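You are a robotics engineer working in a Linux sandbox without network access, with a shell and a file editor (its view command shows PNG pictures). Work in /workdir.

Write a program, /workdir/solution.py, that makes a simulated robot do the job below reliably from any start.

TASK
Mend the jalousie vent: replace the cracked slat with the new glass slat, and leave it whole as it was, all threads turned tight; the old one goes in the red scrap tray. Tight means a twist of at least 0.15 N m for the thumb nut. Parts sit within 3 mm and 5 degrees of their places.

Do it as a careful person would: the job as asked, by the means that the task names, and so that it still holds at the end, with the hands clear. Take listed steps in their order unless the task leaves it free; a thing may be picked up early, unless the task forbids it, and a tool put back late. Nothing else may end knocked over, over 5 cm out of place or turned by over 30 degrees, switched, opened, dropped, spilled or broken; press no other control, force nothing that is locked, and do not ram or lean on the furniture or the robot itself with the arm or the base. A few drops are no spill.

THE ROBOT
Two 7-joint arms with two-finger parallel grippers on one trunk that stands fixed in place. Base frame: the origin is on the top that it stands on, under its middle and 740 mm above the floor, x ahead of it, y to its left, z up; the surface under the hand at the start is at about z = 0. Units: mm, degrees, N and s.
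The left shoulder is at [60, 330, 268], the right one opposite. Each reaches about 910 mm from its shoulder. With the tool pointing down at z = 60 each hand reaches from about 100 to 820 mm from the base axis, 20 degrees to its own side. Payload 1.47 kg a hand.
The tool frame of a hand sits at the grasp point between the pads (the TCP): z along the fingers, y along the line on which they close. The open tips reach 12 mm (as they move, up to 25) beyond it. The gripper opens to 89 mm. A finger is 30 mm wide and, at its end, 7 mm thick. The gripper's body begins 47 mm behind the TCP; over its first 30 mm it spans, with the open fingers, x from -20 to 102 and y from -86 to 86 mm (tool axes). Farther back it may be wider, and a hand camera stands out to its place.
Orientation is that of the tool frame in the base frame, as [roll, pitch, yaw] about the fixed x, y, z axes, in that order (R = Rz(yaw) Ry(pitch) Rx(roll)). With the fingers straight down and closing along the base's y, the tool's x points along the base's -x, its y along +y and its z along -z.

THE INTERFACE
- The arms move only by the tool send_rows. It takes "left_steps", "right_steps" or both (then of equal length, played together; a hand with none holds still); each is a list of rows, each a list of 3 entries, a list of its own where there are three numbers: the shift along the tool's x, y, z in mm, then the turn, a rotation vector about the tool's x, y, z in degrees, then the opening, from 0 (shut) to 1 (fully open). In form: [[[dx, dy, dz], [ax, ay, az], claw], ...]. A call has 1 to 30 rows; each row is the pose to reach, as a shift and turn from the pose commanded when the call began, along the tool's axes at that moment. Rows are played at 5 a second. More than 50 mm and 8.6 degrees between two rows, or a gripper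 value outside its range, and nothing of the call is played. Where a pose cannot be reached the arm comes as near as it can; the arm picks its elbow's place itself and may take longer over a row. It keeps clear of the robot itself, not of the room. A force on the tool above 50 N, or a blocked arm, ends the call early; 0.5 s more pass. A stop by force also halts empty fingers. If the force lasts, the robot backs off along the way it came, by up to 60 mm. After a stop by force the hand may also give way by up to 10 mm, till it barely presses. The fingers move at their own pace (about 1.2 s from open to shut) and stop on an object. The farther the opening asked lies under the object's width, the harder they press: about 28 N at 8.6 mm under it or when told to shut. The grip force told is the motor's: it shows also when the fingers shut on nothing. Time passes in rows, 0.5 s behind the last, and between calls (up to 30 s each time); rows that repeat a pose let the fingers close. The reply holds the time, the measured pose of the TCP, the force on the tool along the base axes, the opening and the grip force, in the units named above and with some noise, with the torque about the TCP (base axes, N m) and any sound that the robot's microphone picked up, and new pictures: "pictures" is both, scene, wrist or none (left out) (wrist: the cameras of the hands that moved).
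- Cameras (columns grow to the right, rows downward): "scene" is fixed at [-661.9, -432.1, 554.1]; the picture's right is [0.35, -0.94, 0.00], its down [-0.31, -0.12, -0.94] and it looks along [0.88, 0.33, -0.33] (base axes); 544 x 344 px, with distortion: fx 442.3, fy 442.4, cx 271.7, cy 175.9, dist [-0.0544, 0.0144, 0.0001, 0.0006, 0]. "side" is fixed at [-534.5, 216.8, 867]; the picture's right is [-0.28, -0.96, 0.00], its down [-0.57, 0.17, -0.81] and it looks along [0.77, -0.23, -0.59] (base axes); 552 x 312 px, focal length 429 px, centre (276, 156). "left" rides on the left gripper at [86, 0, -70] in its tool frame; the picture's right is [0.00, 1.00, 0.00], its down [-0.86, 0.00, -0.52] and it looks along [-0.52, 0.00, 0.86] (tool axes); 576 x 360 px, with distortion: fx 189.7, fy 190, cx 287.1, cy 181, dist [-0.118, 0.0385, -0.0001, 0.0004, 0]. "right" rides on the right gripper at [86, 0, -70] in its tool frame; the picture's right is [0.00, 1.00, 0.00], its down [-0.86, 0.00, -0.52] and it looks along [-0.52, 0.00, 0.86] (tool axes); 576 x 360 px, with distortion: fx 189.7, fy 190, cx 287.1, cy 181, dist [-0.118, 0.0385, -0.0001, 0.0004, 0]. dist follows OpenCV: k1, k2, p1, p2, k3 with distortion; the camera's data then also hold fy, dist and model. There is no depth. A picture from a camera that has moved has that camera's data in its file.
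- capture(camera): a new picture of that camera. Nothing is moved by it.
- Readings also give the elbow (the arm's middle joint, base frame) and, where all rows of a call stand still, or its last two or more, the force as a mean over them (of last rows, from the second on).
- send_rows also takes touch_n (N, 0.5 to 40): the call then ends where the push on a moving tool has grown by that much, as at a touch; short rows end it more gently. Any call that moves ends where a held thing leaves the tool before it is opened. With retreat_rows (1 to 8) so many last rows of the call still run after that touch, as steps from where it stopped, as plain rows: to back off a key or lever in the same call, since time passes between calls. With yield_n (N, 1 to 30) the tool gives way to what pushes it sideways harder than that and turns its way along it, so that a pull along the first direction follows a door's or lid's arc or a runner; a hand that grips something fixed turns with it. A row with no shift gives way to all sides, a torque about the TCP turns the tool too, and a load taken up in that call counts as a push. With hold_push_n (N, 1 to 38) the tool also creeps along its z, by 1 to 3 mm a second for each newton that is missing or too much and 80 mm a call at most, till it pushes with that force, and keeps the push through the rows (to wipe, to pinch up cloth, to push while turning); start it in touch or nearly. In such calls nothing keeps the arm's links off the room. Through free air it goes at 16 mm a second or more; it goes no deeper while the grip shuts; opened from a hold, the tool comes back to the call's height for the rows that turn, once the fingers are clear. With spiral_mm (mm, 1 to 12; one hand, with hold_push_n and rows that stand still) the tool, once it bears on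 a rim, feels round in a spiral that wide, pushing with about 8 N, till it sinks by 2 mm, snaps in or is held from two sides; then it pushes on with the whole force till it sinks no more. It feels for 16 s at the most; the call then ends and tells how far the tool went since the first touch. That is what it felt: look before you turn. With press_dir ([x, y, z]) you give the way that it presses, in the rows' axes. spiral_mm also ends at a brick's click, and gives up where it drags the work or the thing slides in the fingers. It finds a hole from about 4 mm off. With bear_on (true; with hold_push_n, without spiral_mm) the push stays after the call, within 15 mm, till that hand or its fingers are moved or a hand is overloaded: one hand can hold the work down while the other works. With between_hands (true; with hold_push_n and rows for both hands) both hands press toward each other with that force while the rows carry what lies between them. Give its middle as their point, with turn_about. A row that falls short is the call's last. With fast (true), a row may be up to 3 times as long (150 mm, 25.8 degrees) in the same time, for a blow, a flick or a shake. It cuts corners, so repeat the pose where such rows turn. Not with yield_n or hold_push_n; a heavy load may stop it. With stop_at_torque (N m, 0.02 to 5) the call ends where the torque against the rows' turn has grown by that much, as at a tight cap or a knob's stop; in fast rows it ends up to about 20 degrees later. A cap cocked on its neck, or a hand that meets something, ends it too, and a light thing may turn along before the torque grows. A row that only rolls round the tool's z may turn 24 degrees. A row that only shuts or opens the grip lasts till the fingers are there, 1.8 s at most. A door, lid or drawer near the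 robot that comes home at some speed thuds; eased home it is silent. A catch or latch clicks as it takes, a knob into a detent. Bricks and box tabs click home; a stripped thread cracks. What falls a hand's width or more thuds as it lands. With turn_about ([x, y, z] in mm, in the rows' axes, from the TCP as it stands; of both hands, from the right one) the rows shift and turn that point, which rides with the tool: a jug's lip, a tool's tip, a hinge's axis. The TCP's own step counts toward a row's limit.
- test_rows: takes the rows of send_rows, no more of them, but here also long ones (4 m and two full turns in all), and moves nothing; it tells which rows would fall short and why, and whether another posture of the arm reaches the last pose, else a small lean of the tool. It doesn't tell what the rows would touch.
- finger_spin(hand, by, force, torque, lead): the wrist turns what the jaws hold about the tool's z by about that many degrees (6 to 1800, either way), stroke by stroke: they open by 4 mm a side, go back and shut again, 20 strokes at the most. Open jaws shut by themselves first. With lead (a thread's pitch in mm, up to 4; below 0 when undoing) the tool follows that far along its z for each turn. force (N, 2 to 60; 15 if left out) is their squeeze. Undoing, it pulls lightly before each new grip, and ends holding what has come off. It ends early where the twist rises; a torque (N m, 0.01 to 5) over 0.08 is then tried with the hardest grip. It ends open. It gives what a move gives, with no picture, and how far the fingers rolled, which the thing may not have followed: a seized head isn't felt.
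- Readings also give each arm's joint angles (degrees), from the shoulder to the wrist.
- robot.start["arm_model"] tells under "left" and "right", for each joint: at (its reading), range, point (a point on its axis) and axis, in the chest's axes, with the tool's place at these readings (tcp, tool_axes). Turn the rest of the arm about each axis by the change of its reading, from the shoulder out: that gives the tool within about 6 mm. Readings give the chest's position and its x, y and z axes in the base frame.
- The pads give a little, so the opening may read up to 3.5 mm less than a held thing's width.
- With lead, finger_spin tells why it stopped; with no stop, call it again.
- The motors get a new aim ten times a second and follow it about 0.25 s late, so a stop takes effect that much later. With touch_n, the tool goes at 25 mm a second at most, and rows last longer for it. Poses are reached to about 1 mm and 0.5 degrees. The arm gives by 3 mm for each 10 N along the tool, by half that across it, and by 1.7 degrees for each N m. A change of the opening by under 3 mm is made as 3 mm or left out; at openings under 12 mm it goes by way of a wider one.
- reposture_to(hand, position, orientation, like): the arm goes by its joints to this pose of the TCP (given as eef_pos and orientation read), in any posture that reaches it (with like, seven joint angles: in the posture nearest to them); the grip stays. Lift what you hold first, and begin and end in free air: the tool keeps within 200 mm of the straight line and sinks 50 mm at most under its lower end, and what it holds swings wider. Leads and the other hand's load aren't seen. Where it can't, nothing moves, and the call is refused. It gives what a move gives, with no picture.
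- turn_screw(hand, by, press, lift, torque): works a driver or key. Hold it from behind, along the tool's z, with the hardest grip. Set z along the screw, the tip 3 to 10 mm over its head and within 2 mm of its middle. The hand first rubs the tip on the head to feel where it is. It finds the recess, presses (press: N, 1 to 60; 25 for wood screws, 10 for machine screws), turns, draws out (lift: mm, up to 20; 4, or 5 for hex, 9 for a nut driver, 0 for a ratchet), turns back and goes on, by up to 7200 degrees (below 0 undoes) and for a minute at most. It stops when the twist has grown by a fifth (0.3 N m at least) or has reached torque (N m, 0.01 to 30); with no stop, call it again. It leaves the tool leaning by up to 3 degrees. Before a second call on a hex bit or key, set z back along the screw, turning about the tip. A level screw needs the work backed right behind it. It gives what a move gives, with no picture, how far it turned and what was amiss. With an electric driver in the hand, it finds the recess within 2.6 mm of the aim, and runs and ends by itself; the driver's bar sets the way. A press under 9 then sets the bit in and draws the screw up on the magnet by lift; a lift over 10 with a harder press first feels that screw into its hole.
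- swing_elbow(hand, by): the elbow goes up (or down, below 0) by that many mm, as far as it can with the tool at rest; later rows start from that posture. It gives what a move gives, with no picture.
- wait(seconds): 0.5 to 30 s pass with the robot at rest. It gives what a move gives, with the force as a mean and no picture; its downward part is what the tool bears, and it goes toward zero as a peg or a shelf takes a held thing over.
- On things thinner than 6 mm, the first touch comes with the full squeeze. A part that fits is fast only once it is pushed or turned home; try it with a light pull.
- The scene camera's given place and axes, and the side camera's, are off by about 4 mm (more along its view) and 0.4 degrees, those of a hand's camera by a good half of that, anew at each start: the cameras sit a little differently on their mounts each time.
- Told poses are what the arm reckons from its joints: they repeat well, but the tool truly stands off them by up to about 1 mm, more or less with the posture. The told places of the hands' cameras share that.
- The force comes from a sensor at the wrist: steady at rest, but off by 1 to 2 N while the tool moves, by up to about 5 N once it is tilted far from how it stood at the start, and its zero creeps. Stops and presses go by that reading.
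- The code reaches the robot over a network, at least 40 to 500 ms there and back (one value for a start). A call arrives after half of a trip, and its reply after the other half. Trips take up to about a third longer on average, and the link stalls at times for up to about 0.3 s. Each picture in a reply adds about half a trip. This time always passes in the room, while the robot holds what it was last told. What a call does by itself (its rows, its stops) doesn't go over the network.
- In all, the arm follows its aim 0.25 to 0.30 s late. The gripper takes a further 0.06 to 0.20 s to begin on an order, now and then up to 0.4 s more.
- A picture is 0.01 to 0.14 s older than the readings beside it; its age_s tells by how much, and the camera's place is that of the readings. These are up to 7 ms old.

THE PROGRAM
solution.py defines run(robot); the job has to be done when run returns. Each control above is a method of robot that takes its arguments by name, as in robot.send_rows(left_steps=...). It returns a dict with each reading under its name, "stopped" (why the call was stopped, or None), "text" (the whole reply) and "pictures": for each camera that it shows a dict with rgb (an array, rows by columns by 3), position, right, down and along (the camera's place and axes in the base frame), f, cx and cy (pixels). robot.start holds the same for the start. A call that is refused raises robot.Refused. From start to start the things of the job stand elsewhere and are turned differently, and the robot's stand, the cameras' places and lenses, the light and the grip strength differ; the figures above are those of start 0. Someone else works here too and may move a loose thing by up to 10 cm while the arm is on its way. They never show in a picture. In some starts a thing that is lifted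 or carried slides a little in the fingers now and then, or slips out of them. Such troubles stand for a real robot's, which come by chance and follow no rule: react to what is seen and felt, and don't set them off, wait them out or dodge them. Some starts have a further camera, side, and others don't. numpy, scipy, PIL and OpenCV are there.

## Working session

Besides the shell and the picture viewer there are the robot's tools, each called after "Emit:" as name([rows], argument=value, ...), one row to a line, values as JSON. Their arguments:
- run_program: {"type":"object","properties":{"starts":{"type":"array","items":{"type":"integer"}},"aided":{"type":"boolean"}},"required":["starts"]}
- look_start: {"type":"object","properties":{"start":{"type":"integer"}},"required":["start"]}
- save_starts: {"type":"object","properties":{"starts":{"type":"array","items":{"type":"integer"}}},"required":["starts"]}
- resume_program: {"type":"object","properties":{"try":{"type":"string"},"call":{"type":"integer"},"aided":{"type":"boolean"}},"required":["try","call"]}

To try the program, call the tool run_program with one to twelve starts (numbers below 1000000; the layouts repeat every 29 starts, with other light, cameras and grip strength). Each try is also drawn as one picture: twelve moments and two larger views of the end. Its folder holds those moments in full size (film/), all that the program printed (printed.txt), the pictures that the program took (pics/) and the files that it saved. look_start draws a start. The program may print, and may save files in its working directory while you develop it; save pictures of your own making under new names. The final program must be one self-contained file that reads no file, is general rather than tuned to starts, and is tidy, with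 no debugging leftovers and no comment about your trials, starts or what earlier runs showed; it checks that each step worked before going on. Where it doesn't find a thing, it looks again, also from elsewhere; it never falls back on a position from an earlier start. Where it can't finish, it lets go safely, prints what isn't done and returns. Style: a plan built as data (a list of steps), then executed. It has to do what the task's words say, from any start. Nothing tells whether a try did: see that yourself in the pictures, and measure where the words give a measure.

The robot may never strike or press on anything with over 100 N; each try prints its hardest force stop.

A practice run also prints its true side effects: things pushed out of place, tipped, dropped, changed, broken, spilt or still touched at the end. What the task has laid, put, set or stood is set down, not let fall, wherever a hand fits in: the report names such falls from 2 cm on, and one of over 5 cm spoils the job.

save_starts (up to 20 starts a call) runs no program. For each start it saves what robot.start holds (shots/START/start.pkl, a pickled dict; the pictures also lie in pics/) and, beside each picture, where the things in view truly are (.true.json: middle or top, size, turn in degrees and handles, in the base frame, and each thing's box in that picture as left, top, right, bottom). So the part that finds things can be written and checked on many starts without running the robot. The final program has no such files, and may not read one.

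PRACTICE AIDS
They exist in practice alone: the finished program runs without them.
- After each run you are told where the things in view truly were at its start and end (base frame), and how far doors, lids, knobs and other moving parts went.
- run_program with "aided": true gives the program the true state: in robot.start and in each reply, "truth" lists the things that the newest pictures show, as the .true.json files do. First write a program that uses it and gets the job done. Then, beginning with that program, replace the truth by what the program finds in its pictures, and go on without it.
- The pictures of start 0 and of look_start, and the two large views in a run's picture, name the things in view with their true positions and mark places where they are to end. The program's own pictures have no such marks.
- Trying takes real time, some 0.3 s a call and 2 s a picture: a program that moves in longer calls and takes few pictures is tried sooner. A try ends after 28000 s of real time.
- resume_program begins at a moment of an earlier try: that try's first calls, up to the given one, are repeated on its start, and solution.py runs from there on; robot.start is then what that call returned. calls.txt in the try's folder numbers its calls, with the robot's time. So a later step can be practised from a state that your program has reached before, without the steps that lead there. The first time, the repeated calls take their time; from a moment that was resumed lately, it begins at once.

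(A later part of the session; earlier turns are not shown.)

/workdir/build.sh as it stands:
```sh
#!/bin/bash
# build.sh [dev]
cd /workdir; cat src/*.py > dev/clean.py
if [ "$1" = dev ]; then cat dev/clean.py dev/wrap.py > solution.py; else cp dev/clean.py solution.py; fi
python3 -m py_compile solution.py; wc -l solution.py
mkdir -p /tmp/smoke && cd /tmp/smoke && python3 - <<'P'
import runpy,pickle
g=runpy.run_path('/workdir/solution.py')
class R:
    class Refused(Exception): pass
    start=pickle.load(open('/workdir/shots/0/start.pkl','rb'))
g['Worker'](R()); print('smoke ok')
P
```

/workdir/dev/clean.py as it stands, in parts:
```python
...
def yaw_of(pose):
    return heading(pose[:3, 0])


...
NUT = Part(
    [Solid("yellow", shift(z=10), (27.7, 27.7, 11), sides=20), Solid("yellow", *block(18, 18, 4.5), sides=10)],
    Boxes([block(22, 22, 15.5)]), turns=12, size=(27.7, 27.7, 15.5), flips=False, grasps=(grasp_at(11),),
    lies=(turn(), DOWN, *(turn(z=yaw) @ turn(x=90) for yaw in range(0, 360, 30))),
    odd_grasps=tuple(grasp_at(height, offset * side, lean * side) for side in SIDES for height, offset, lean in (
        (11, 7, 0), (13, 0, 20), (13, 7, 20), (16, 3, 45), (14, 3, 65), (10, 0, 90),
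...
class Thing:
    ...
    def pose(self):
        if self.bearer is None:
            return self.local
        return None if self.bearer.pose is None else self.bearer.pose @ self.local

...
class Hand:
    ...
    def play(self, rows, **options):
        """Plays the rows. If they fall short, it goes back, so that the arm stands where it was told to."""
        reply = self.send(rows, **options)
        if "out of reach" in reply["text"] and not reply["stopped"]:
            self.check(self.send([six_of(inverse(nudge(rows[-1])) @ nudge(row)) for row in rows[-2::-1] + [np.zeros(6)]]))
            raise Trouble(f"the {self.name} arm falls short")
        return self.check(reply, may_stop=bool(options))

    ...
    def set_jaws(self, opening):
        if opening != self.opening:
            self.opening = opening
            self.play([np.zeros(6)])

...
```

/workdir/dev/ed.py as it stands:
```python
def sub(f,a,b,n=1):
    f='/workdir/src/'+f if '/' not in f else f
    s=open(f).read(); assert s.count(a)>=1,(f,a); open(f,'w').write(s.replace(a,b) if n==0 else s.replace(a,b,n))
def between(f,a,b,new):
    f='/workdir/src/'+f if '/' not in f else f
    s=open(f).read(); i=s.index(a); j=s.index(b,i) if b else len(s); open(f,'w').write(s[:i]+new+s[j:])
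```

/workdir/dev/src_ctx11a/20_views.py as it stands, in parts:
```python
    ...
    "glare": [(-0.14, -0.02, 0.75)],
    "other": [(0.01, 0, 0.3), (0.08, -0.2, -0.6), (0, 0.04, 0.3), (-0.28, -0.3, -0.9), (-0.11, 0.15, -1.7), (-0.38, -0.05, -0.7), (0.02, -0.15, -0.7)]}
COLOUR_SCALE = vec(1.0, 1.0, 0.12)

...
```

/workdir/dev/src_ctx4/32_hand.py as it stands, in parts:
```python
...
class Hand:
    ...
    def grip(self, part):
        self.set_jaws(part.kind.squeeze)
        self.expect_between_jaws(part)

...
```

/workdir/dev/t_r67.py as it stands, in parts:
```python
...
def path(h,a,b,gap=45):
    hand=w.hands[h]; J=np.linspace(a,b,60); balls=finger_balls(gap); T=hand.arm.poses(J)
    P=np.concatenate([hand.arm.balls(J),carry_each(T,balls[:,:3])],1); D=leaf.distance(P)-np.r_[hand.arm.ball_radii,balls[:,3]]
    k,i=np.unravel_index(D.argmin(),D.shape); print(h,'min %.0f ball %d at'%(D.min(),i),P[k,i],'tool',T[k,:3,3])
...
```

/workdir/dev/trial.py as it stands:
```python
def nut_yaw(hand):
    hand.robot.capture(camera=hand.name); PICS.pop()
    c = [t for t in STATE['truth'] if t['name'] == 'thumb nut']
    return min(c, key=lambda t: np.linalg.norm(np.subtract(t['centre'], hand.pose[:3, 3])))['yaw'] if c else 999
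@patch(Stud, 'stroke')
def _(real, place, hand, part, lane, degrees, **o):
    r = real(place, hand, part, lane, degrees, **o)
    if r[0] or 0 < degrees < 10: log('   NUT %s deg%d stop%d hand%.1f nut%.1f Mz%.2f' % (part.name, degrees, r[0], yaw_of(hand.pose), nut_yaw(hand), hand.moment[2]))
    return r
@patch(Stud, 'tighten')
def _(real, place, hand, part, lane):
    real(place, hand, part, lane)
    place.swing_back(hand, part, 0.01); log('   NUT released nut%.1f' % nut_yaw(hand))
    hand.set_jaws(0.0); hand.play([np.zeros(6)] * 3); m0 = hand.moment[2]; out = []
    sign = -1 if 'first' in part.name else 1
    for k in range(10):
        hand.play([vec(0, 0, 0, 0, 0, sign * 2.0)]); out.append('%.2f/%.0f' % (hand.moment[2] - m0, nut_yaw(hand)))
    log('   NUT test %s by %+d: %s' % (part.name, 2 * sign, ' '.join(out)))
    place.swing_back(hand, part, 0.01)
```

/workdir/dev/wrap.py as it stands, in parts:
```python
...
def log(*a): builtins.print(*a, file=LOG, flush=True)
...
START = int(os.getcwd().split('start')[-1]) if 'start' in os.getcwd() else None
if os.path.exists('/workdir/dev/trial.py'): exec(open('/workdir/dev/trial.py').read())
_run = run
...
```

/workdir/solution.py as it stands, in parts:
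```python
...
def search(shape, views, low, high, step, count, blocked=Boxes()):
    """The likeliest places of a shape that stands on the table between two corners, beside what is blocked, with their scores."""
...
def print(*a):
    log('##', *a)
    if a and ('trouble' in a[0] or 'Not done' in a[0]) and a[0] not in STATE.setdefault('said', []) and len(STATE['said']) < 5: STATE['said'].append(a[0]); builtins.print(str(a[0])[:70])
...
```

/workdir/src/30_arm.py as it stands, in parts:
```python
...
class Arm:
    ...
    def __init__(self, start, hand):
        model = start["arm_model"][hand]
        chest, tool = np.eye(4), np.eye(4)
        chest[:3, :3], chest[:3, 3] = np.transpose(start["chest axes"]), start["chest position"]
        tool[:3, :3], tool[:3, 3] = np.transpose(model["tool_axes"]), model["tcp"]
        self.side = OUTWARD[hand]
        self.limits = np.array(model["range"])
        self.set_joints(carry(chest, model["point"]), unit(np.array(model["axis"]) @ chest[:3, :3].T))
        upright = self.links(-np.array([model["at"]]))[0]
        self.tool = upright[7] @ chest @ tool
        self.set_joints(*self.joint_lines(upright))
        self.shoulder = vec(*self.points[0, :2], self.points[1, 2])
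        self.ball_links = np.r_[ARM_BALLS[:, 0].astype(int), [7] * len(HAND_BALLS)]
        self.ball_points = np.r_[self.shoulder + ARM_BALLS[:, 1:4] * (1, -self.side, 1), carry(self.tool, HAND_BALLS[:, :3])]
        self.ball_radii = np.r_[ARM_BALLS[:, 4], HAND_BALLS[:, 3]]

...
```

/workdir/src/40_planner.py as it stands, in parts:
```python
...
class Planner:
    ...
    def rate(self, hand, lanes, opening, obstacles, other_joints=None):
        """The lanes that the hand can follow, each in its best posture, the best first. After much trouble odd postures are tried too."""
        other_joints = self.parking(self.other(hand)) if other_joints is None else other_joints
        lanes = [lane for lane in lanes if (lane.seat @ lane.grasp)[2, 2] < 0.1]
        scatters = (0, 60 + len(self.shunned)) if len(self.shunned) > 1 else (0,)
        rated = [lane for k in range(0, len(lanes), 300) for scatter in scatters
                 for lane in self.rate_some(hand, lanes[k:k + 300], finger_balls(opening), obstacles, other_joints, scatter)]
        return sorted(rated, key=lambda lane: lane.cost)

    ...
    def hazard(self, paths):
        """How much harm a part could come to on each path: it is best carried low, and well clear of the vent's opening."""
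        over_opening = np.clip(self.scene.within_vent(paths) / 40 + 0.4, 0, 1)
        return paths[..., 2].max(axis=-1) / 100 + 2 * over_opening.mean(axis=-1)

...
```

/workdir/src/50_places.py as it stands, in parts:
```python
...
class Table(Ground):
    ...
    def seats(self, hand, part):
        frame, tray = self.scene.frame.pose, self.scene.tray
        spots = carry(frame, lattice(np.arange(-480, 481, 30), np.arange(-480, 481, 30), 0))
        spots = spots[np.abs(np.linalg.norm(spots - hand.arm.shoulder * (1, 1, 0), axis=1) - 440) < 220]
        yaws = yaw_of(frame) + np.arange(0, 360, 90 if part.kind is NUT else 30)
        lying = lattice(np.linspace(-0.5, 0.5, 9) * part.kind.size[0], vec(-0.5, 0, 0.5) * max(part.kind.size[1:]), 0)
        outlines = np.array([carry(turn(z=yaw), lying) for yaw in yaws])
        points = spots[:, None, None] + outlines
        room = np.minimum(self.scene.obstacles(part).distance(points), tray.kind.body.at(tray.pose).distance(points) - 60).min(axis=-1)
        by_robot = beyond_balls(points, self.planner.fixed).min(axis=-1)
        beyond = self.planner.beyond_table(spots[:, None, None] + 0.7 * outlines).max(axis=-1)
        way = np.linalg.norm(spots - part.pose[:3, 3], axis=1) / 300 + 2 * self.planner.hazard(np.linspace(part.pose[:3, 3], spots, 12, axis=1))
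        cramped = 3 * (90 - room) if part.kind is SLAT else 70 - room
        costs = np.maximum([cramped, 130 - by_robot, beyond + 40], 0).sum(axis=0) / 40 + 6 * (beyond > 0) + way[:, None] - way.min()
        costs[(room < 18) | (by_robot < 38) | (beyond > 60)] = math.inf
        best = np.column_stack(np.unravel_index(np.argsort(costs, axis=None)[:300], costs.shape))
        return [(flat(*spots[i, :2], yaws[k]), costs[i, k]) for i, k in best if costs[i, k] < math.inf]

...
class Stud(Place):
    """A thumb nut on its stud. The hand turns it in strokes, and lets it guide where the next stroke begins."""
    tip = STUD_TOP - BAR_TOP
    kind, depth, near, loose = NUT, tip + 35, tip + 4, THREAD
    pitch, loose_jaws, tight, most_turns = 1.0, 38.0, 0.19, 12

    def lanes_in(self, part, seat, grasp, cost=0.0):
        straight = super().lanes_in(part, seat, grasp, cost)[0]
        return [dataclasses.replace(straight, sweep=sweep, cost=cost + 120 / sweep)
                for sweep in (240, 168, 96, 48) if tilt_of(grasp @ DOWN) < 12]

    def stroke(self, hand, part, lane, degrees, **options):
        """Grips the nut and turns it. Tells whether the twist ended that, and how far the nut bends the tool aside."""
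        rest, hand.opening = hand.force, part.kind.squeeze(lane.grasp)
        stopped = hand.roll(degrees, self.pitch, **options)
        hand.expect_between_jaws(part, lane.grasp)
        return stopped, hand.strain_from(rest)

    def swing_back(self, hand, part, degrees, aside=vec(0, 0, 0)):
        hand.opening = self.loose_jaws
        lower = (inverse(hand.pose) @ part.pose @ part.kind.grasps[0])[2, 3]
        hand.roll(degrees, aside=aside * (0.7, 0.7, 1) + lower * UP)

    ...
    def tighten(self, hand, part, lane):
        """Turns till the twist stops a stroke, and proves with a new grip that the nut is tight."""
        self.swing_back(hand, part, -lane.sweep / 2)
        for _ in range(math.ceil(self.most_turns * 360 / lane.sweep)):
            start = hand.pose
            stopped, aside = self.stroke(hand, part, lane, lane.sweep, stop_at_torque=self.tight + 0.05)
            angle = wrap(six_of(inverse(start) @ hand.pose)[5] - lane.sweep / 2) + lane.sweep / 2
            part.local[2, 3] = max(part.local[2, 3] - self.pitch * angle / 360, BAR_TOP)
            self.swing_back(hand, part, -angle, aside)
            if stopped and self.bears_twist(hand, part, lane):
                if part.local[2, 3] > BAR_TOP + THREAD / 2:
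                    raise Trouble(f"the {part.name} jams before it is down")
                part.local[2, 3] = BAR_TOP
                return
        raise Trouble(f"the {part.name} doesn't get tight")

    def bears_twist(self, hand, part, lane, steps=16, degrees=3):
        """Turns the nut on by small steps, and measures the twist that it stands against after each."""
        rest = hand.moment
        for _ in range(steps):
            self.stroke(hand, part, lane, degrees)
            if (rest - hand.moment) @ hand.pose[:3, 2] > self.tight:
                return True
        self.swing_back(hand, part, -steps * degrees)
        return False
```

```bash
cd /workdir; for s in 213 215 216 217; do echo $s; grep -h "NUT" runs/030_start$s/log.txt | cut -c4-170; done; grep -c "leant\|blocked" runs/030_*/log.txt
```

```text
213
NUT first nut deg240 stop1 hand175.4 nut40.0 Mz-0.02
NUT first nut deg3 stop0 hand-173.6 nut37.0 Mz0.17
NUT first nut deg3 stop0 hand-176.3 nut34.0 Mz0.24
NUT released nut34.0
NUT test first nut by -2: -0.01/36 0.03/38 0.06/40 0.03/42 0.04/44 0.05/46 0.02/48 0.01/50 0.05/52 0.02/54
NUT second nut deg168 stop1 hand-43.5 nut152.0 Mz-0.20
NUT second nut deg3 stop0 hand121.1 nut152.0 Mz0.26
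NUT released nut152.0
NUT test second nut by +2: 0.17/152 0.12/152 0.17/151 0.16/151 0.07/151 0.18/151 0.25/151 0.31/150 0.34/149 0.34/148
215
NUT first nut deg168 stop1 hand33.3 nut19.0 Mz-0.15
NUT first nut deg3 stop0 hand-161.8 nut19.0 Mz0.18
NUT first nut deg3 stop0 hand-164.8 nut19.0 Mz0.14
NUT first nut deg3 stop0 hand-167.9 nut19.0 Mz0.09
NUT first nut deg3 stop0 hand-171.0 nut19.0 Mz0.08
NUT first nut deg3 stop0 hand-174.0 nut19.0 Mz0.14
NUT first nut deg3 stop0 hand-176.7 nut19.0 Mz0.25
NUT released nut19.0
NUT test first nut by -2: -0.19/19 -0.17/21 -0.18/23 -0.06/25 -0.06/27 -0.05/29 0.05/31 -0.03/33 -0.01/35 0.00/37
NUT second nut deg240 stop1 hand174.3 nut-140.0 Mz-0.10
NUT second nut deg3 stop0 hand52.1 nut-142.0 Mz0.29
NUT released nut-142.0
NUT test second nut by +2: 0.20/-143 0.25/-144 0.11/-146 0.38/-147 0.22/-148 0.22/-148 0.21/-148 0.20/-148 0.15/-149 0.13/-149
216
NUT first nut deg240 stop1 hand148.9 nut-11.0 Mz-0.04
NUT first nut deg3 stop0 hand-177.5 nut-11.0 Mz0.21
NUT released nut-11.0
NUT test first nut by -2: -0.23/-11 -0.20/-10 -0.17/-8 -0.21/-7 -0.13/-5 -0.12/-2 0.00/0 0.07/2 0.05/4 0.03/6
NUT second nut deg240 stop1 hand63.7 nut-71.0 Mz-0.08
NUT second nut deg3 stop0 hand92.9 nut-71.0 Mz0.33
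NUT released nut-71.0
NUT test second nut by +2: 0.28/-72 0.33/-73 0.24/-73 0.18/-74 0.15/-74 0.14/-74 0.13/-74 0.08/-74 0.07/-74 -0.01/-74
217
NUT first nut deg240 stop1 hand21.2 nut-165.0 Mz-0.07
NUT first nut deg3 stop0 hand55.9 nut-166.0 Mz0.24
NUT released nut-166.0
NUT test first nut by -2: -0.28/-166 -0.38/-166 -0.41/-165 -0.27/-163 -0.29/-161 -0.25/-158 -0.24/-156 -0.20/-154 -0.16/-152 -0.16/-151
NUT second nut deg240 stop1 hand85.0 nut134.0 Mz-0.03
NUT second nut deg3 stop0 hand116.9 nut133.0 Mz0.17
NUT second nut deg3 stop0 hand114.2 nut133.0 Mz0.38
NUT released nut133.0
NUT test second nut by +2: 0.25/133 0.24/132 0.24/132 0.21/132 0.14/132 0.15/132 0.10/131 0.08/131 0.07/131 0.04/131
runs/030_start213/log.txt:0
runs/030_start215/log.txt:0
runs/030_start216/log.txt:0
runs/030_start217/log.txt:0
```

```bash
cd /workdir; n=$(grep -n "NUT first nut deg240" runs/030_start213/log.txt | cut -d: -f1); sed -n "$((n-7)),$((n+22))p" runs/030_start213/log.txt | sed "s/{.*}//" | cut -c1-135; echo; n=$(grep -n "NUT released" runs/030_start215/log.txt | head -1 | cut -d: -f1); sed -n "$((n-1)),$((n+8))p" runs/030_start215/log.txt | sed "s/{.*}//" | cut -c1-135
```

```text
334 t661 r 11x[0.0 0.0 0.7][0 0 240] -> [351.7 84.4 122.3] F[-0.1 0.6 0.2] Mz0.02 g28.1  
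335 t665 r 12x[-0.0 0.1 -0.4][0 0 -240] -> [351.3 84.4 123.2] F[0.3 0.8 0.3] Mz0.03 g38.0  
336 t668 r 11x[0.0 0.0 0.7][0 0 240] -> [352.2 83.9 122.3] F[0.9 0.8 0.6] Mz0.06 g28.1  
337 t672 r 11x[0.0 -0.0 0.3][0 0 -240] -> [352.2 84.5 122.2] F[0.1 0.6 0.2] Mz0.03 g38.0  
338 t675 r 11x[0.0 0.0 0.7][0 0 240] -> [351.6 84.7 121.5] F[1.3 2.0 0.3] Mz0.09 g28.1  
339 t679 r 11x[-0.0 -0.2 0.3][0 0 -240] -> [351.6 84.6 121.1] F[0.4 0.7 0.1] Mz0.04 g38.0  
340 t681 r 11x[0.0 0.0 0.7][0 0 240] -> [351.7 84.5 121.1] F[0.1 1.0 0.3] Mz-0.02 g27.3 STOP the torque grew by the amount asked; the c
   NUT first nut deg240 stop1 hand175.4 nut40.0 Mz-0.02
342 t683 r 2x[0.0 0.0 -0.1][0 0 -13] -> [351.2 84.9 121.1] F[0.2 1.0 0.0] Mz0.04 g37.7  
343 t685 r 2x[0.0 0.0 0.0][0 0 3] -> [351.7 84.5 121.1] F[0.2 1.0 0.1] Mz0.17 g28.1  
   NUT first nut deg3 stop0 hand-173.6 nut37.0 Mz0.17
345 t686 r 2x[0.0 0.0 0.0][0 0 3] -> [351.7 84.5 121.1] F[0.3 0.9 0.3] Mz0.24 g28.1  
   NUT first nut deg3 stop0 hand-176.3 nut34.0 Mz0.24
347 t688 r 2x[0.0 0.0 0.4] -> [351.7 84.5 121.1] F[0.2 0.8 0.1] Mz0.04 g38.0  
   NUT released nut34.0
349 t690 r 1x[0.0 0.0 0.0] -> [351.8 84.5 121.1] F[0.4 0.8 0.3] Mz0.09 g28.1  
350 t691 r 3x[0.0 0.0 0.0] -> [351.8 84.5 121.1] F[0.1 0.7 0.3] Mz-0.01 g28.1  
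351 t692 r 1x[0.0 0.0 0.0][0 0 -2] -> [351.8 84.5 121.1] F[0.7 1.8 0.2] Mz-0.02 g28.1  
353 t694 r 1x[0.0 0.0 0.0][0 0 -2] -> [351.8 84.5 121.1] F[0.9 1.5 0.3] Mz0.02 g28.1  
355 t695 r 1x[0.0 0.0 0.0][0 0 -2] -> [351.8 84.5 121.1] F[1.1 1.7 0.2] Mz0.05 g28.1  
357 t697 r 1x[0.0 0.0 0.0][0 0 -2] -> [351.8 84.5 121.1] F[1.0 1.3 0.2] Mz0.02 g28.1  
359 t698 r 1x[0.0 0.0 0.0][0 0 -2] -> [351.8 84.5 121.1] F[-0.4 0.1 1.6] Mz0.03 g28.1  
361 t700 r 1x[0.0 0.0 0.0][0 0 -2] -> [351.8 84.5 121.1] F[-0.6 0.6 0.7] Mz0.04 g28.1  
363 t701 r 1x[0.0 0.0 0.0][0 0 -2] -> [351.8 84.5 121.1] F[0.6 0.9 0.2] Mz0.01 g28.1  
365 t702 r 1x[0.0 0.0 0.0][0 0 -2] -> [351.8 84.5 121.1] F[0.9 0.7 0.2] Mz0.00 g28.1  
367 t704 r 1x[0.0 0.0 0.0][0 0 -2] -> [351.8 84.5 121.1] F[0.4 0.5 0.5] Mz0.04 g28.1  
369 t705 r 1x[0.0 0.0 0.0][0 0 -2] -> [351.8 84.5 121.1] F[0.5 0.5 0.4] Mz0.01 g28.1  
   NUT test first nut by -2: -0.01/36 0.03/38 0.06/40 0.03/42 0.04/44 0.05/46 0.02/48 0.01/50 0.05/52 0.02/54
371 t707 r 2x[0.0 0.0 0.4] -> [351.8 84.5 119.8] F[0.4 0.5 0.4] Mz0.04 g38.0  
372 t708 r 1x[0.0 0.0 0.0] -> [351.8 84.5 119.8] F[0.3 0.7 0.2] Mz0.04 g46.0  

519 t1063 r 2x[0.0 0.0 0.0] -> [273.3 -14.2 120.6] F[0.3 0.8 0.5] Mz0.02 g37.6  
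   NUT released nut19.0
521 t1064 r 1x[0.0 0.0 0.0] -> [273.3 -14.2 120.6] F[0.9 1.1 0.2] Mz0.11 g27.2  
522 t1066 r 3x[0.0 0.0 0.0] -> [273.3 -14.2 120.6] F[1.3 1.9 0.5] Mz-0.01 g27.2  
523 t1066 r 1x[0.0 0.0 0.0][0 0 -2] -> [273.5 -14.2 120.6] F[0.5 0.5 0.9] Mz-0.20 g27.2  
525 t1068 r 1x[0.0 0.0 0.0][0 0 -2] -> [273.5 -14.2 120.6] F[0.6 0.4 0.5] Mz-0.18 g27.2  
527 t1069 r 1x[0.0 0.0 0.0][0 0 -2] -> [273.5 -14.2 120.6] F[0.3 0.3 0.4] Mz-0.19 g27.2  
529 t1070 r 1x[0.0 0.0 0.0][0 0 -2] -> [273.5 -14.2 120.6] F[0.1 0.5 0.7] Mz-0.07 g27.2  
531 t1071 r 1x[0.0 0.0 0.0][0 0 -2] -> [273.5 -14.2 120.6] F[0.0 0.3 1.4] Mz-0.07 g27.2  
533 t1072 r 1x[0.0 0.0 0.0][0 0 -2] -> [273.5 -14.2 120.6] F[0.4 0.7 0.2] Mz-0.06 g27.2  
```

```bash
cd /workdir; python - <<'E'
import sys; sys.path.insert(0,'dev')
from ed import *
between('50_places.py','    def bears_twist(',None,'''    def bears_twist(self, hand, part, lane, steps=16, degrees=3):
        """Turns the nut on by small steps, till it has stood against the tight twist after three of them."""
        rest, borne = hand.moment, 0
        for _ in range(steps):
            self.stroke(hand, part, lane, degrees)
            borne += (rest - hand.moment) @ hand.pose[:3, 2] > self.tight
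            if borne == 3:
                return True
        self.swing_back(hand, part, -steps * degrees)
        return False
''')
sub('50_places.py','1.0, 38.0, 0.19, 12','1.0, 38.0, 0.2, 12')
sub('50_places.py','self.tight + 0.05','self.tight + 0.04')
sub('50_places.py','''"""Turns till the twist stops a stroke, and proves with a new grip that the nut is tight."""''','''"""Turns till the twist stops a stroke. As the hand springs back from that, the nut is then nipped up with a new grip."""''')
s=open('dev/trial.py').read()
s=s.replace("hand.set_jaws(0.0); hand.play([np.zeros(6)] * 3); m0 = hand.moment[2]; out = []","m0 = hand.moment[2]; hand.set_jaws(0.0); out = []")
s=s.replace("sign = -1 if 'first' in part.name else 1","sign = -1").replace("range(10)","range(13)")
s=s.replace("if r[0] or 0 < degrees < 10: log('   NUT %s deg%d stop%d hand%.1f nut%.1f Mz%.2f' % (part.name, degrees, r[0], yaw_of(hand.pose), nut_yaw(hand), hand.moment[2]))","if r[0] or 0 < degrees < 10: log('   NUT%s %.2f/%.0f' % (' STOP' * r[0], hand.moment[2], nut_yaw(hand)))")
open('dev/trial.py','w').write(s)
E
./build.sh dev
```

```text
2227 solution.py
smoke ok
```

Emit:
run_program(starts=[242,218,219,220,224,225], aided=true)

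```text
start 242: the program ran to its end; ended at 885 s after 477 calls; force stops 0; side effects: none; picture: runs/031_start242/film.png
truly, at the start (base frame, mm): jalousie frame middle [439.0, -31.0, 53.0], turned -53.0 degrees; glass slat middle [390.0, 34.0, 44.0], turned -53.0 degrees; glass slat middle [423.0, -10.0, 44.0], turned -53.0 degrees; glass slat middle [166.0, -11.0, 48.0], turned -26.0 degrees; glass slat middle [489.0, -98.0, 44.0], turned -53.0 degrees; keeper bar middle [439.0, -31.0, 87.0], turned -53.0 degrees; thumb nut middle [352.0, 85.0, 100.0], turned -53.0 degrees; thumb nut middle [526.0, -147.0, 100.0], turned -53.0 degrees; cracked slat middle [456.0, -54.0, 44.0], turned -53.0 degrees; red scrap tray top [735.0, 146.0, 4.0], turned 16.0 degrees; leaflet middle [377.0, 316.0, 133.0], turned -5.0 degrees; slat holder middle [166.0, -11.0, 17.0], turned -26.0 degrees
truly, at the end (base frame, mm): jalousie frame middle [438.0, -32.0, 53.0], turned -53.0 degrees; glass slat middle [389.0, 33.0, 44.0], turned -53.0 degrees; glass slat middle [423.0, -11.0, 44.0], turned -53.0 degrees; glass slat middle [456.0, -55.0, 44.0], turned -53.0 degrees; glass slat middle [489.0, -99.0, 44.0], turned -53.0 degrees; keeper bar middle [438.0, -32.0, 87.0], turned -53.0 degrees; thumb nut middle [351.0, 84.0, 101.0], turned 9.0 degrees; thumb nut middle [525.0, -148.0, 101.0], turned -19.0 degrees; cracked slat middle [743.0, 150.0, 7.0], turned -166.0 degrees; red scrap tray top [735.0, 146.0, 4.0], turned 16.0 degrees; leaflet middle [377.0, 316.0, 133.0], turned -5.0 degrees

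start 218: the program ran to its end; ended at 961 s after 494 calls; force stops 0; side effects: none; picture: runs/031_start218/film.png
truly, at the start (base frame, mm): jalousie frame middle [452.0, 4.0, 53.0], turned 14.0 degrees; glass slat middle [373.0, -15.0, 44.0], turned 14.0 degrees; glass slat middle [427.0, -2.0, 44.0], turned 14.0 degrees; glass slat middle [202.0, 93.0, 48.0], turned 10.0 degrees; glass slat middle [533.0, 25.0, 44.0], turned 14.0 degrees; keeper bar middle [452.0, 4.0, 87.0], turned 14.0 degrees; thumb nut middle [311.0, -31.0, 100.0], turned 14.0 degrees; thumb nut middle [592.0, 40.0, 100.0], turned 14.0 degrees; cracked slat middle [480.0, 12.0, 44.0], turned 14.0 degrees; red scrap tray top [776.0, 42.0, 4.0], turned 177.0 degrees; leaflet middle [486.0, 310.0, 133.0], turned -6.0 degrees; slat holder middle [202.0, 93.0, 17.0], turned 10.0 degrees
truly, at the end (base frame, mm): jalousie frame middle [452.0, 4.0, 53.0], turned 14.0 degrees; glass slat middle [373.0, -16.0, 44.0], turned 14.0 degrees; glass slat middle [427.0, -3.0, 44.0], turned 14.0 degrees; glass slat middle [480.0, 11.0, 44.0], turned -166.0 degrees; glass slat middle [533.0, 24.0, 44.0], turned 14.0 degrees; keeper bar middle [452.0, 4.0, 87.0], turned 14.0 degrees; thumb nut middle [311.0, -31.0, 101.0], turned 27.0 degrees; thumb nut middle [592.0, 39.0, 101.0], turned -74.0 degrees; cracked slat middle [780.0, 60.0, 7.0], turned -126.0 degrees; red scrap tray top [776.0, 47.0, 4.0], turned 178.0 degrees; leaflet middle [486.0, 310.0, 133.0], turned -6.0 degrees

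start 219: the program ran to its end; ended at 759 s after 472 calls; force stops 0; side effects: none; picture: runs/031_start219/film.png
truly, at the start (base frame, mm): jalousie frame middle [517.0, -89.0, 53.0], turned 36.0 degrees; glass slat middle [451.0, -136.0, 44.0], turned 36.0 degrees; glass slat middle [496.0, -104.0, 44.0], turned 36.0 degrees; glass slat middle [259.0, -38.0, 48.0], turned -9.0 degrees; glass slat middle [585.0, -41.0, 44.0], turned 36.0 degrees; keeper bar middle [517.0, -89.0, 87.0], turned 36.0 degrees; thumb nut middle [399.0, -174.0, 100.0], turned 36.0 degrees; thumb nut middle [635.0, -5.0, 100.0], turned 36.0 degrees; cracked slat middle [541.0, -72.0, 44.0], turned 36.0 degrees; red scrap tray top [910.0, 147.0, 4.0], turned -36.0 degrees; leaflet middle [479.0, 323.0, 133.0], turned -2.0 degrees; slat holder middle [259.0, -38.0, 17.0], turned -9.0 degrees
truly, at the end (base frame, mm): jalousie frame middle [516.0, -89.0, 53.0], turned 35.0 degrees; glass slat middle [450.0, -136.0, 44.0], turned 35.0 degrees; glass slat middle [495.0, -104.0, 44.0], turned 35.0 degrees; glass slat middle [539.0, -72.0, 44.0], turned -145.0 degrees; glass slat middle [585.0, -41.0, 44.0], turned 35.0 degrees; keeper bar middle [516.0, -90.0, 86.0], turned 35.0 degrees; thumb nut middle [398.0, -173.0, 100.0], turned -26.0 degrees; thumb nut middle [634.0, -5.0, 100.0], turned -23.0 degrees; cracked slat middle [922.0, 139.0, 7.0], turned 145.0 degrees; red scrap tray top [910.0, 146.0, 4.0], turned -36.0 degrees; leaflet middle [479.0, 323.0, 133.0], turned -2.0 degrees

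start 220: the program ran to its end; ended at 882 s after 533 calls; force stops 0; side effects: none; picture: runs/031_start220/film.png
truly, at the start (base frame, mm): jalousie frame middle [383.0, -306.0, 53.0], turned -23.0 degrees; glass slat middle [308.0, -275.0, 44.0], turned -23.0 degrees; glass slat middle [359.0, -296.0, 44.0], turned -23.0 degrees; glass slat middle [187.0, -31.0, 48.0], turned -31.0 degrees; glass slat middle [460.0, -339.0, 44.0], turned -23.0 degrees; keeper bar middle [383.0, -306.0, 87.0], turned -23.0 degrees; thumb nut middle [249.0, -250.0, 100.0], turned -23.0 degrees; thumb nut middle [516.0, -362.0, 100.0], turned -23.0 degrees; cracked slat middle [410.0, -317.0, 44.0], turned -23.0 degrees; red scrap tray top [654.0, -466.0, 4.0], turned -54.0 degrees; leaflet middle [544.0, 22.0, 133.0], turned -43.0 degrees; slat holder middle [187.0, -31.0, 17.0], turned -31.0 degrees; scrap tray middle [654.0, -466.0, 18.0], turned -54.0 degrees
truly, at the end (base frame, mm): jalousie frame middle [381.0, -306.0, 53.0], turned -23.0 degrees; glass slat middle [307.0, -275.0, 44.0], turned -23.0 degrees; glass slat middle [357.0, -296.0, 44.0], turned -23.0 degrees; glass slat middle [408.0, -317.0, 44.0], turned -23.0 degrees; glass slat middle [459.0, -339.0, 44.0], turned -23.0 degrees; keeper bar middle [381.0, -307.0, 87.0], turned -23.0 degrees; thumb nut middle [248.0, -249.0, 101.0], turned -130.0 degrees; thumb nut middle [515.0, -363.0, 101.0], turned -141.0 degrees; cracked slat middle [675.0, -467.0, 7.0], turned -29.0 degrees; red scrap tray top [654.0, -465.0, 4.0], turned -54.0 degrees
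  trouble: the first nut isn't where it was seen

start 224: the program ran to its end; ended at 1253 s after 694 calls; force stops 0; side effects: none; picture: runs/031_start224/film.png
truly, at the start (base frame, mm): jalousie frame middle [642.0, -34.0, 53.0], turned 66.0 degrees; glass slat middle [610.0, -108.0, 44.0], turned 66.0 degrees; glass slat middle [632.0, -58.0, 44.0], turned 66.0 degrees; glass slat middle [195.0, -77.0, 48.0], turned -24.0 degrees; glass slat middle [676.0, 43.0, 44.0], turned 66.0 degrees; keeper bar middle [642.0, -34.0, 87.0], turned 66.0 degrees; thumb nut middle [584.0, -167.0, 100.0], turned 66.0 degrees; thumb nut middle [701.0, 98.0, 100.0], turned 66.0 degrees; cracked slat middle [654.0, -8.0, 44.0], turned 66.0 degrees; red scrap tray top [873.0, 4.0, 4.0], turned 3.0 degrees; slat holder middle [195.0, -77.0, 17.0], turned -24.0 degrees; leaflet middle [629.0, 326.0, 133.0], turned -5.0 degrees
truly, at the end (base frame, mm): jalousie frame middle [641.0, -34.0, 53.0], turned 66.0 degrees; glass slat middle [608.0, -108.0, 44.0], turned 66.0 degrees; glass slat middle [630.0, -57.0, 44.0], turned 66.0 degrees; glass slat middle [652.0, -7.0, 44.0], turned 66.0 degrees; glass slat middle [674.0, 43.0, 44.0], turned 66.0 degrees; keeper bar middle [641.0, -34.0, 87.0], turned 66.0 degrees; thumb nut middle [582.0, -166.0, 101.0], turned -104.0 degrees; thumb nut middle [699.0, 99.0, 101.0], turned 47.0 degrees; cracked slat middle [886.0, 7.0, 7.0], turned -173.0 degrees; red scrap tray top [874.0, 4.0, 4.0], turned 3.0 degrees; leaflet middle [629.0, 326.0, 133.0], turned -5.0 degrees
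  trouble: the second nut slipped out of the fingers
  trouble: the second nut can't be put there as it is held
  trouble: the second nut doesn't lie as it should
  trouble: the second nut has to be taken anew

start 225: the program ran to its end; ended at 970 s after 494 calls; force stops 0; side effects: none; picture: runs/031_start225/film.png
truly, at the start (base frame, mm): jalousie frame middle [379.0, -154.0, 53.0], turned -34.0 degrees; glass slat middle [312.0, -109.0, 44.0], turned -34.0 degrees; glass slat middle [358.0, -140.0, 44.0], turned -34.0 degrees; glass slat middle [164.0, 81.0, 48.0], turned -59.0 degrees; glass slat middle [449.0, -202.0, 44.0], turned -34.0 degrees; keeper bar middle [379.0, -154.0, 87.0], turned -34.0 degrees; thumb nut middle [259.0, -73.0, 100.0], turned -34.0 degrees; thumb nut middle [499.0, -236.0, 100.0], turned -34.0 degrees; cracked slat middle [403.0, -171.0, 44.0], turned -34.0 degrees; red scrap tray top [606.0, -483.0, 4.0], turned -67.0 degrees; leaflet middle [588.0, 32.0, 133.0], turned -42.0 degrees; scrap tray middle [606.0, -483.0, 18.0], turned -67.0 degrees; slat holder middle [164.0, 81.0, 17.0], turned -59.0 degrees
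truly, at the end (base frame, mm): jalousie frame middle [378.0, -154.0, 53.0], turned -34.0 degrees; glass slat middle [312.0, -109.0, 44.0], turned -34.0 degrees; glass slat middle [357.0, -140.0, 44.0], turned -34.0 degrees; glass slat middle [402.0, -172.0, 44.0], turned 146.0 degrees; glass slat middle [448.0, -202.0, 44.0], turned -34.0 degrees; keeper bar middle [379.0, -154.0, 87.0], turned -34.0 degrees; thumb nut middle [259.0, -73.0, 101.0], turned 88.0 degrees; thumb nut middle [498.0, -236.0, 101.0], turned -92.0 degrees; cracked slat middle [612.0, -490.0, 7.0], turned -61.0 degrees; red scrap tray top [606.0, -483.0, 4.0], turned -67.0 degrees
  trouble: the new slat stops 30 mm short of its seat
```

```bash
cd /workdir; for s in 242 218 219 220 224 225; do echo "== $s"; grep -h "NUT" runs/031_start$s/log.txt | sed 's/ *NUT//' | tr '\n' ' ' | sed 's/ released/\n  released/g; s/ STOP/\nSTOP/g' | cut -c1-230; echo; done; grep -c "leant\|blocked" runs/031_*/log.txt | tr '\n' ' '; grep -h "heard" runs/03[01]*/log.txt | sed 's/.*\[//' | sort | uniq -c
```

```text
== 242

STOP 0.00/-7  0.36/-7  0.39/-8  0.32/-8 
  released nut-8.0  test first nut by -2: -0.09/-8 -0.05/-8 -0.21/-8 -0.24/-7 -0.33/-7 -0.21/-5 -0.18/-3 -0.27/-1 -0.16/1 -0.19/3 -0.07/5 -0.06/7 -0.04/9 
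STOP 0.00/-35  0.43/-35  0.36/-35  0.33/-36 
  released nut-36.0  test second nut by -2: -0.09/-36 -0.05/-36 -0.15/-36 -0.20/-36 -0.35/-35 -0.33/-33 -0.30/-32 -0.28/-30 -0.24/-28 -0.20/-26 -0.12/-24 0.00/-22 0.04/-20 

== 218

STOP -0.04/19  0.04/16  0.09/13  0.12/10  0.14/9  0.07/9  0.03/9  0.14/9  0.21/6  0.25/4  0.27/2 
  released nut2.0  test first nut by -2: -0.25/3 -0.21/5 -0.12/7 -0.06/9 -0.11/11 0.04/13 0.01/15 -0.04/17 0.00/19 -0.03/21 0.01/23 -0.02/25 0.00/27 
STOP 0.00/-89  0.31/-89  0.41/-91  0.31/-92 
  released nut-92.0  test second nut by -2: -0.02/-92 -0.14/-92 -0.22/-91 -0.29/-91 -0.30/-90 -0.20/-88 -0.20/-86 -0.12/-84 -0.18/-82 -0.16/-80 -0.07/-78 -0.01/-76 -0.03/-74 

== 219

STOP 0.01/-38  0.16/-39  0.36/-39  0.30/-39  0.27/-39 
  released nut-39.0  test first nut by -2: -0.10/-39 -0.07/-39 0.01/-39 -0.14/-39 -0.20/-39 -0.24/-39 -0.33/-37 -0.17/-36 -0.18/-34 -0.15/-32 -0.12/-30 0.00/-28 -0.07/-26 
STOP 0.00/-38  0.30/-38  0.32/-39  0.25/-39 
  released nut-39.0  test second nut by -2: -0.10/-39 -0.05/-39 -0.14/-39 -0.20/-39 -0.30/-38 -0.30/-37 -0.33/-35 -0.28/-33 -0.18/-32 -0.19/-29 -0.10/-28 -0.15/-25 -0.10/-23 

== 220

STOP -0.06/-147  0.06/-147  0.10/-148  0.11/-148  0.04/-148  0.13/-148  0.25/-148  0.28/-150  0.35/-152 
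  released nut-152.0  test first nut by -2: -0.19/-152 -0.27/-152 -0.25/-150 -0.18/-148 -0.15/-146 -0.19/-144 -0.14/-142 -0.10/-140 -0.02/-138 -0.03/-136 -0.05/-134 0.02/-132 -0.03/-130 
STOP -0.01/-154  0.23/-156  0.35/-157  0.25/-157 
  released nut-157.0  test second nut by -2: -0.08/-157 -0.01/-157 -0.14/-157 -0.21/-157 -0.30/-157 -0.29/-155 -0.27/-153 -0.22/-151 -0.17/-149 -0.13/-147 -0.15/-145 -0.10/-143 -0.05/-141 

== 224

STOP -0.01/-106  -0.02/-109  0.04/-112  0.06/-115  0.07/-115  0.00/-115  0.10/-116  0.13/-118  0.16/-120  0.25/-122  0.30/-124  0.32/-126 
  released nut-126.0  test first nut by -2: -0.19/-126 -0.25/-126 -0.20/-124 -0.23/-122 -0.15/-120 -0.10/-118 -0.11/-116 -0.08/-114 -0.08/-112 0.00/-110 -0.02/-108 0.00/-106 -0.01/-104 
STOP -0.07/31  0.18/31  0.16/31  0.10/31  0.06/31  0.03/31  0.19/31  0.33/30  0.37/28  0.29/27 
  released nut27.0  test second nut by -2: -0.03/27 -0.16/27 -0.21/28 -0.21/29 -0.15/31 -0.17/33 -0.12/35 -0.04/38 -0.08/40 -0.05/41 -0.03/43 -0.04/46 -0.03/47 

== 225

STOP 0.12/74  0.34/73  0.26/73  0.24/73 
  released nut73.0  test first nut by -2: -0.12/73 -0.07/73 -0.04/73 -0.18/73 -0.24/73 -0.31/74 -0.31/76 -0.13/78 -0.21/80 -0.17/82 -0.06/84 -0.11/86 -0.01/88 
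STOP -0.02/-107  0.30/-108  0.38/-109  0.28/-110 
  released nut-110.0  test second nut by -2: -0.04/-110 -0.12/-110 -0.18/-109 -0.26/-109 -0.22/-108 -0.30/-106 -0.25/-104 -0.14/-102 -0.16/-100 -0.11/-98 -0.09/-96 -0.10/-94 -0.04/-92 

runs/031_start218/log.txt:0 runs/031_start219/log.txt:0 runs/031_start220/log.txt:0 runs/031_start224/log.txt:0 runs/031_start225/log.txt:0 runs/031_start242/log.txt:0       2 'heard: thud']
```

```bash
cd /workdir; rm -f dev/trial.py; cp -r src dev/src_ctx11b; ./build.sh; python - <<'E'
import re,ast,collections
s=open('solution.py').read(); t=ast.parse(s)
words=collections.Counter(re.findall(r'[A-Za-z_]\w*',s))
names=set()
for n in ast.walk(t):
    if isinstance(n,(ast.FunctionDef,ast.ClassDef)): names.add(n.name)
    if isinstance(n,ast.Name) and isinstance(n.ctx,ast.Store): names.add(n.id)
    if isinstance(n,ast.Attribute) and isinstance(n.ctx,ast.Store): names.add(n.attr)
    if isinstance(n,ast.alias): names.add(n.asname or n.name)
print('once:',[n for n in names if words[n]<2])
for f in ast.walk(t):
    if isinstance(f,ast.FunctionDef):
        used={n.id for n in ast.walk(f) if isinstance(n,ast.Name) and isinstance(n.ctx,ast.Load)}
        st={n.id for n in ast.walk(f) if isinstance(n,ast.Name) and isinstance(n.ctx,ast.Store)}
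        u=[x for x in st-used if x!='_']
        if u: print('unused local',f.name,u)
print('long',[(i+1,len(l)) for i,l in enumerate(s.split('\n')) if len(l)>140])
print([l for l in s.split('\n') if re.search(r'truth|open\(|pickle|layout|trial|debug|start \d|TODO',l)])
E
head -12 solution.py; grep -n "^ *#" solution.py | grep -v -- "-----" | cut -c1-170
```

```text
2116 solution.py
smoke ok
once: ['__add__', 'run', 'limits', '__getitem__']
long [(119, 151), (1134, 141), (1410, 144)]
['            trials = poses[best, None] @ nudges(steps.reshape(-1, 6)).reshape(len(best), -1, 4, 4)', '            scores = score(trials.reshape(-1, 4, 4)).reshape(len(best), -1)', '            poses, scores = trials[np.arange(len(best)), scores.argmax(axis=1)], scores.max(axis=1)']
"""Mend the jalousie vent: swap the cracked slat for the new one and fasten the keeper bar again."""
import dataclasses
import functools
import heapq
import itertools
import math

import cv2
import numpy as np
from scipy import ndimage, spatial
from scipy.spatial.transform import Rotation

109:# The shades of each colour as log(red / green), log(blue / green) and log(green), told from those of the table's wood.
620:# How far off a thing may be, in mm and degrees: seen from close by, held in the jaws, and come to rest in its seat.
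778:# Balls that cover the upright right arm: link, then x, y, z from the shoulder, then the radius.
785:# Balls that cover the gripper's body and its camera, in the tool frame.
1030:# Balls that cover the camera mast between the arms.
1034:# How far the robot keeps each ball of an arm and its hand from its other parts.
1036:# An idle arm is parked with its elbow tucked in, or leaning back if the work is at its foot.
1038:# With only its wrist turned from there, its camera looks straight down on the table.
1040:# For each joint: the range to keep within, and how far inside of it to stay by choice.
1043:# Where the tool may stop on its way: so far above either end, and so much nearer to the shoulder.
1751:    # Looking around
1882:    # Moving a part
```

```bash
cd /workdir; python - <<'E'
import sys; sys.path.insert(0,'dev')
from ed import *
sub('30_arm.py','''        self.limits = np.array(model["range"])
''','')
sub('20_views.py','''(-0.28, -0.3, -0.9), (-0.11, 0.15, -1.7),''','''(-0.28, -0.3, -0.9),
              (-0.11, 0.15, -1.7),''')
sub('24_fit.py','trials','tried',0)
sub('40_planner.py','''"""The lanes that the hand can follow, each in its best posture, the best first. After much trouble odd postures are tried too."""''','''"""The lanes that the hand can follow, each in its best posture, the best first.
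        After repeated trouble, odd postures are tried too."""''')
sub('50_places.py','''        way = np.linalg.norm(spots - part.pose[:3, 3], axis=1) / 300 + 2 * self.planner.hazard(np.linspace(part.pose[:3, 3], spots, 12, axis=1))
''','''        paths = np.linspace(part.pose[:3, 3], spots, 12, axis=1)
        way = np.linalg.norm(spots - part.pose[:3, 3], axis=1) / 300 + 2 * self.planner.hazard(paths)
''')
E
./build.sh; awk 'length>140' solution.py | wc -l; grep -c "dev logging" solution.py; python dev/t_plan.py 2 | cut -c1-150; python - <<'E'
used={0,1,2,4,8,11,12,14,15,17,18,20,22,23,24,25,27,28,30,32,33,35,37,38,40,41,42}
print([ (s,s%29) for s in range(290,319)])
E
```

```text
2118 solution.py
smoke ok
1
0
 2 24s 46 n52/27 v0.4 v0.0 L1/1 R1/1 R0/1 R0/0b52 R0/0s70 R0/0 L0/1 R0/1
[(290, 0), (291, 1), (292, 2), (293, 3), (294, 4), (295, 5), (296, 6), (297, 7), (298, 8), (299, 9), (300, 10), (301, 11), (302, 12), (303, 13), (304, 14), (305, 15), (306, 16), (307, 17), (308, 18), (309, 19), (310, 20), (311, 21), (312, 22), (313, 23), (314, 24), (315, 25), (316, 26), (317, 27), (318, 28)]
```

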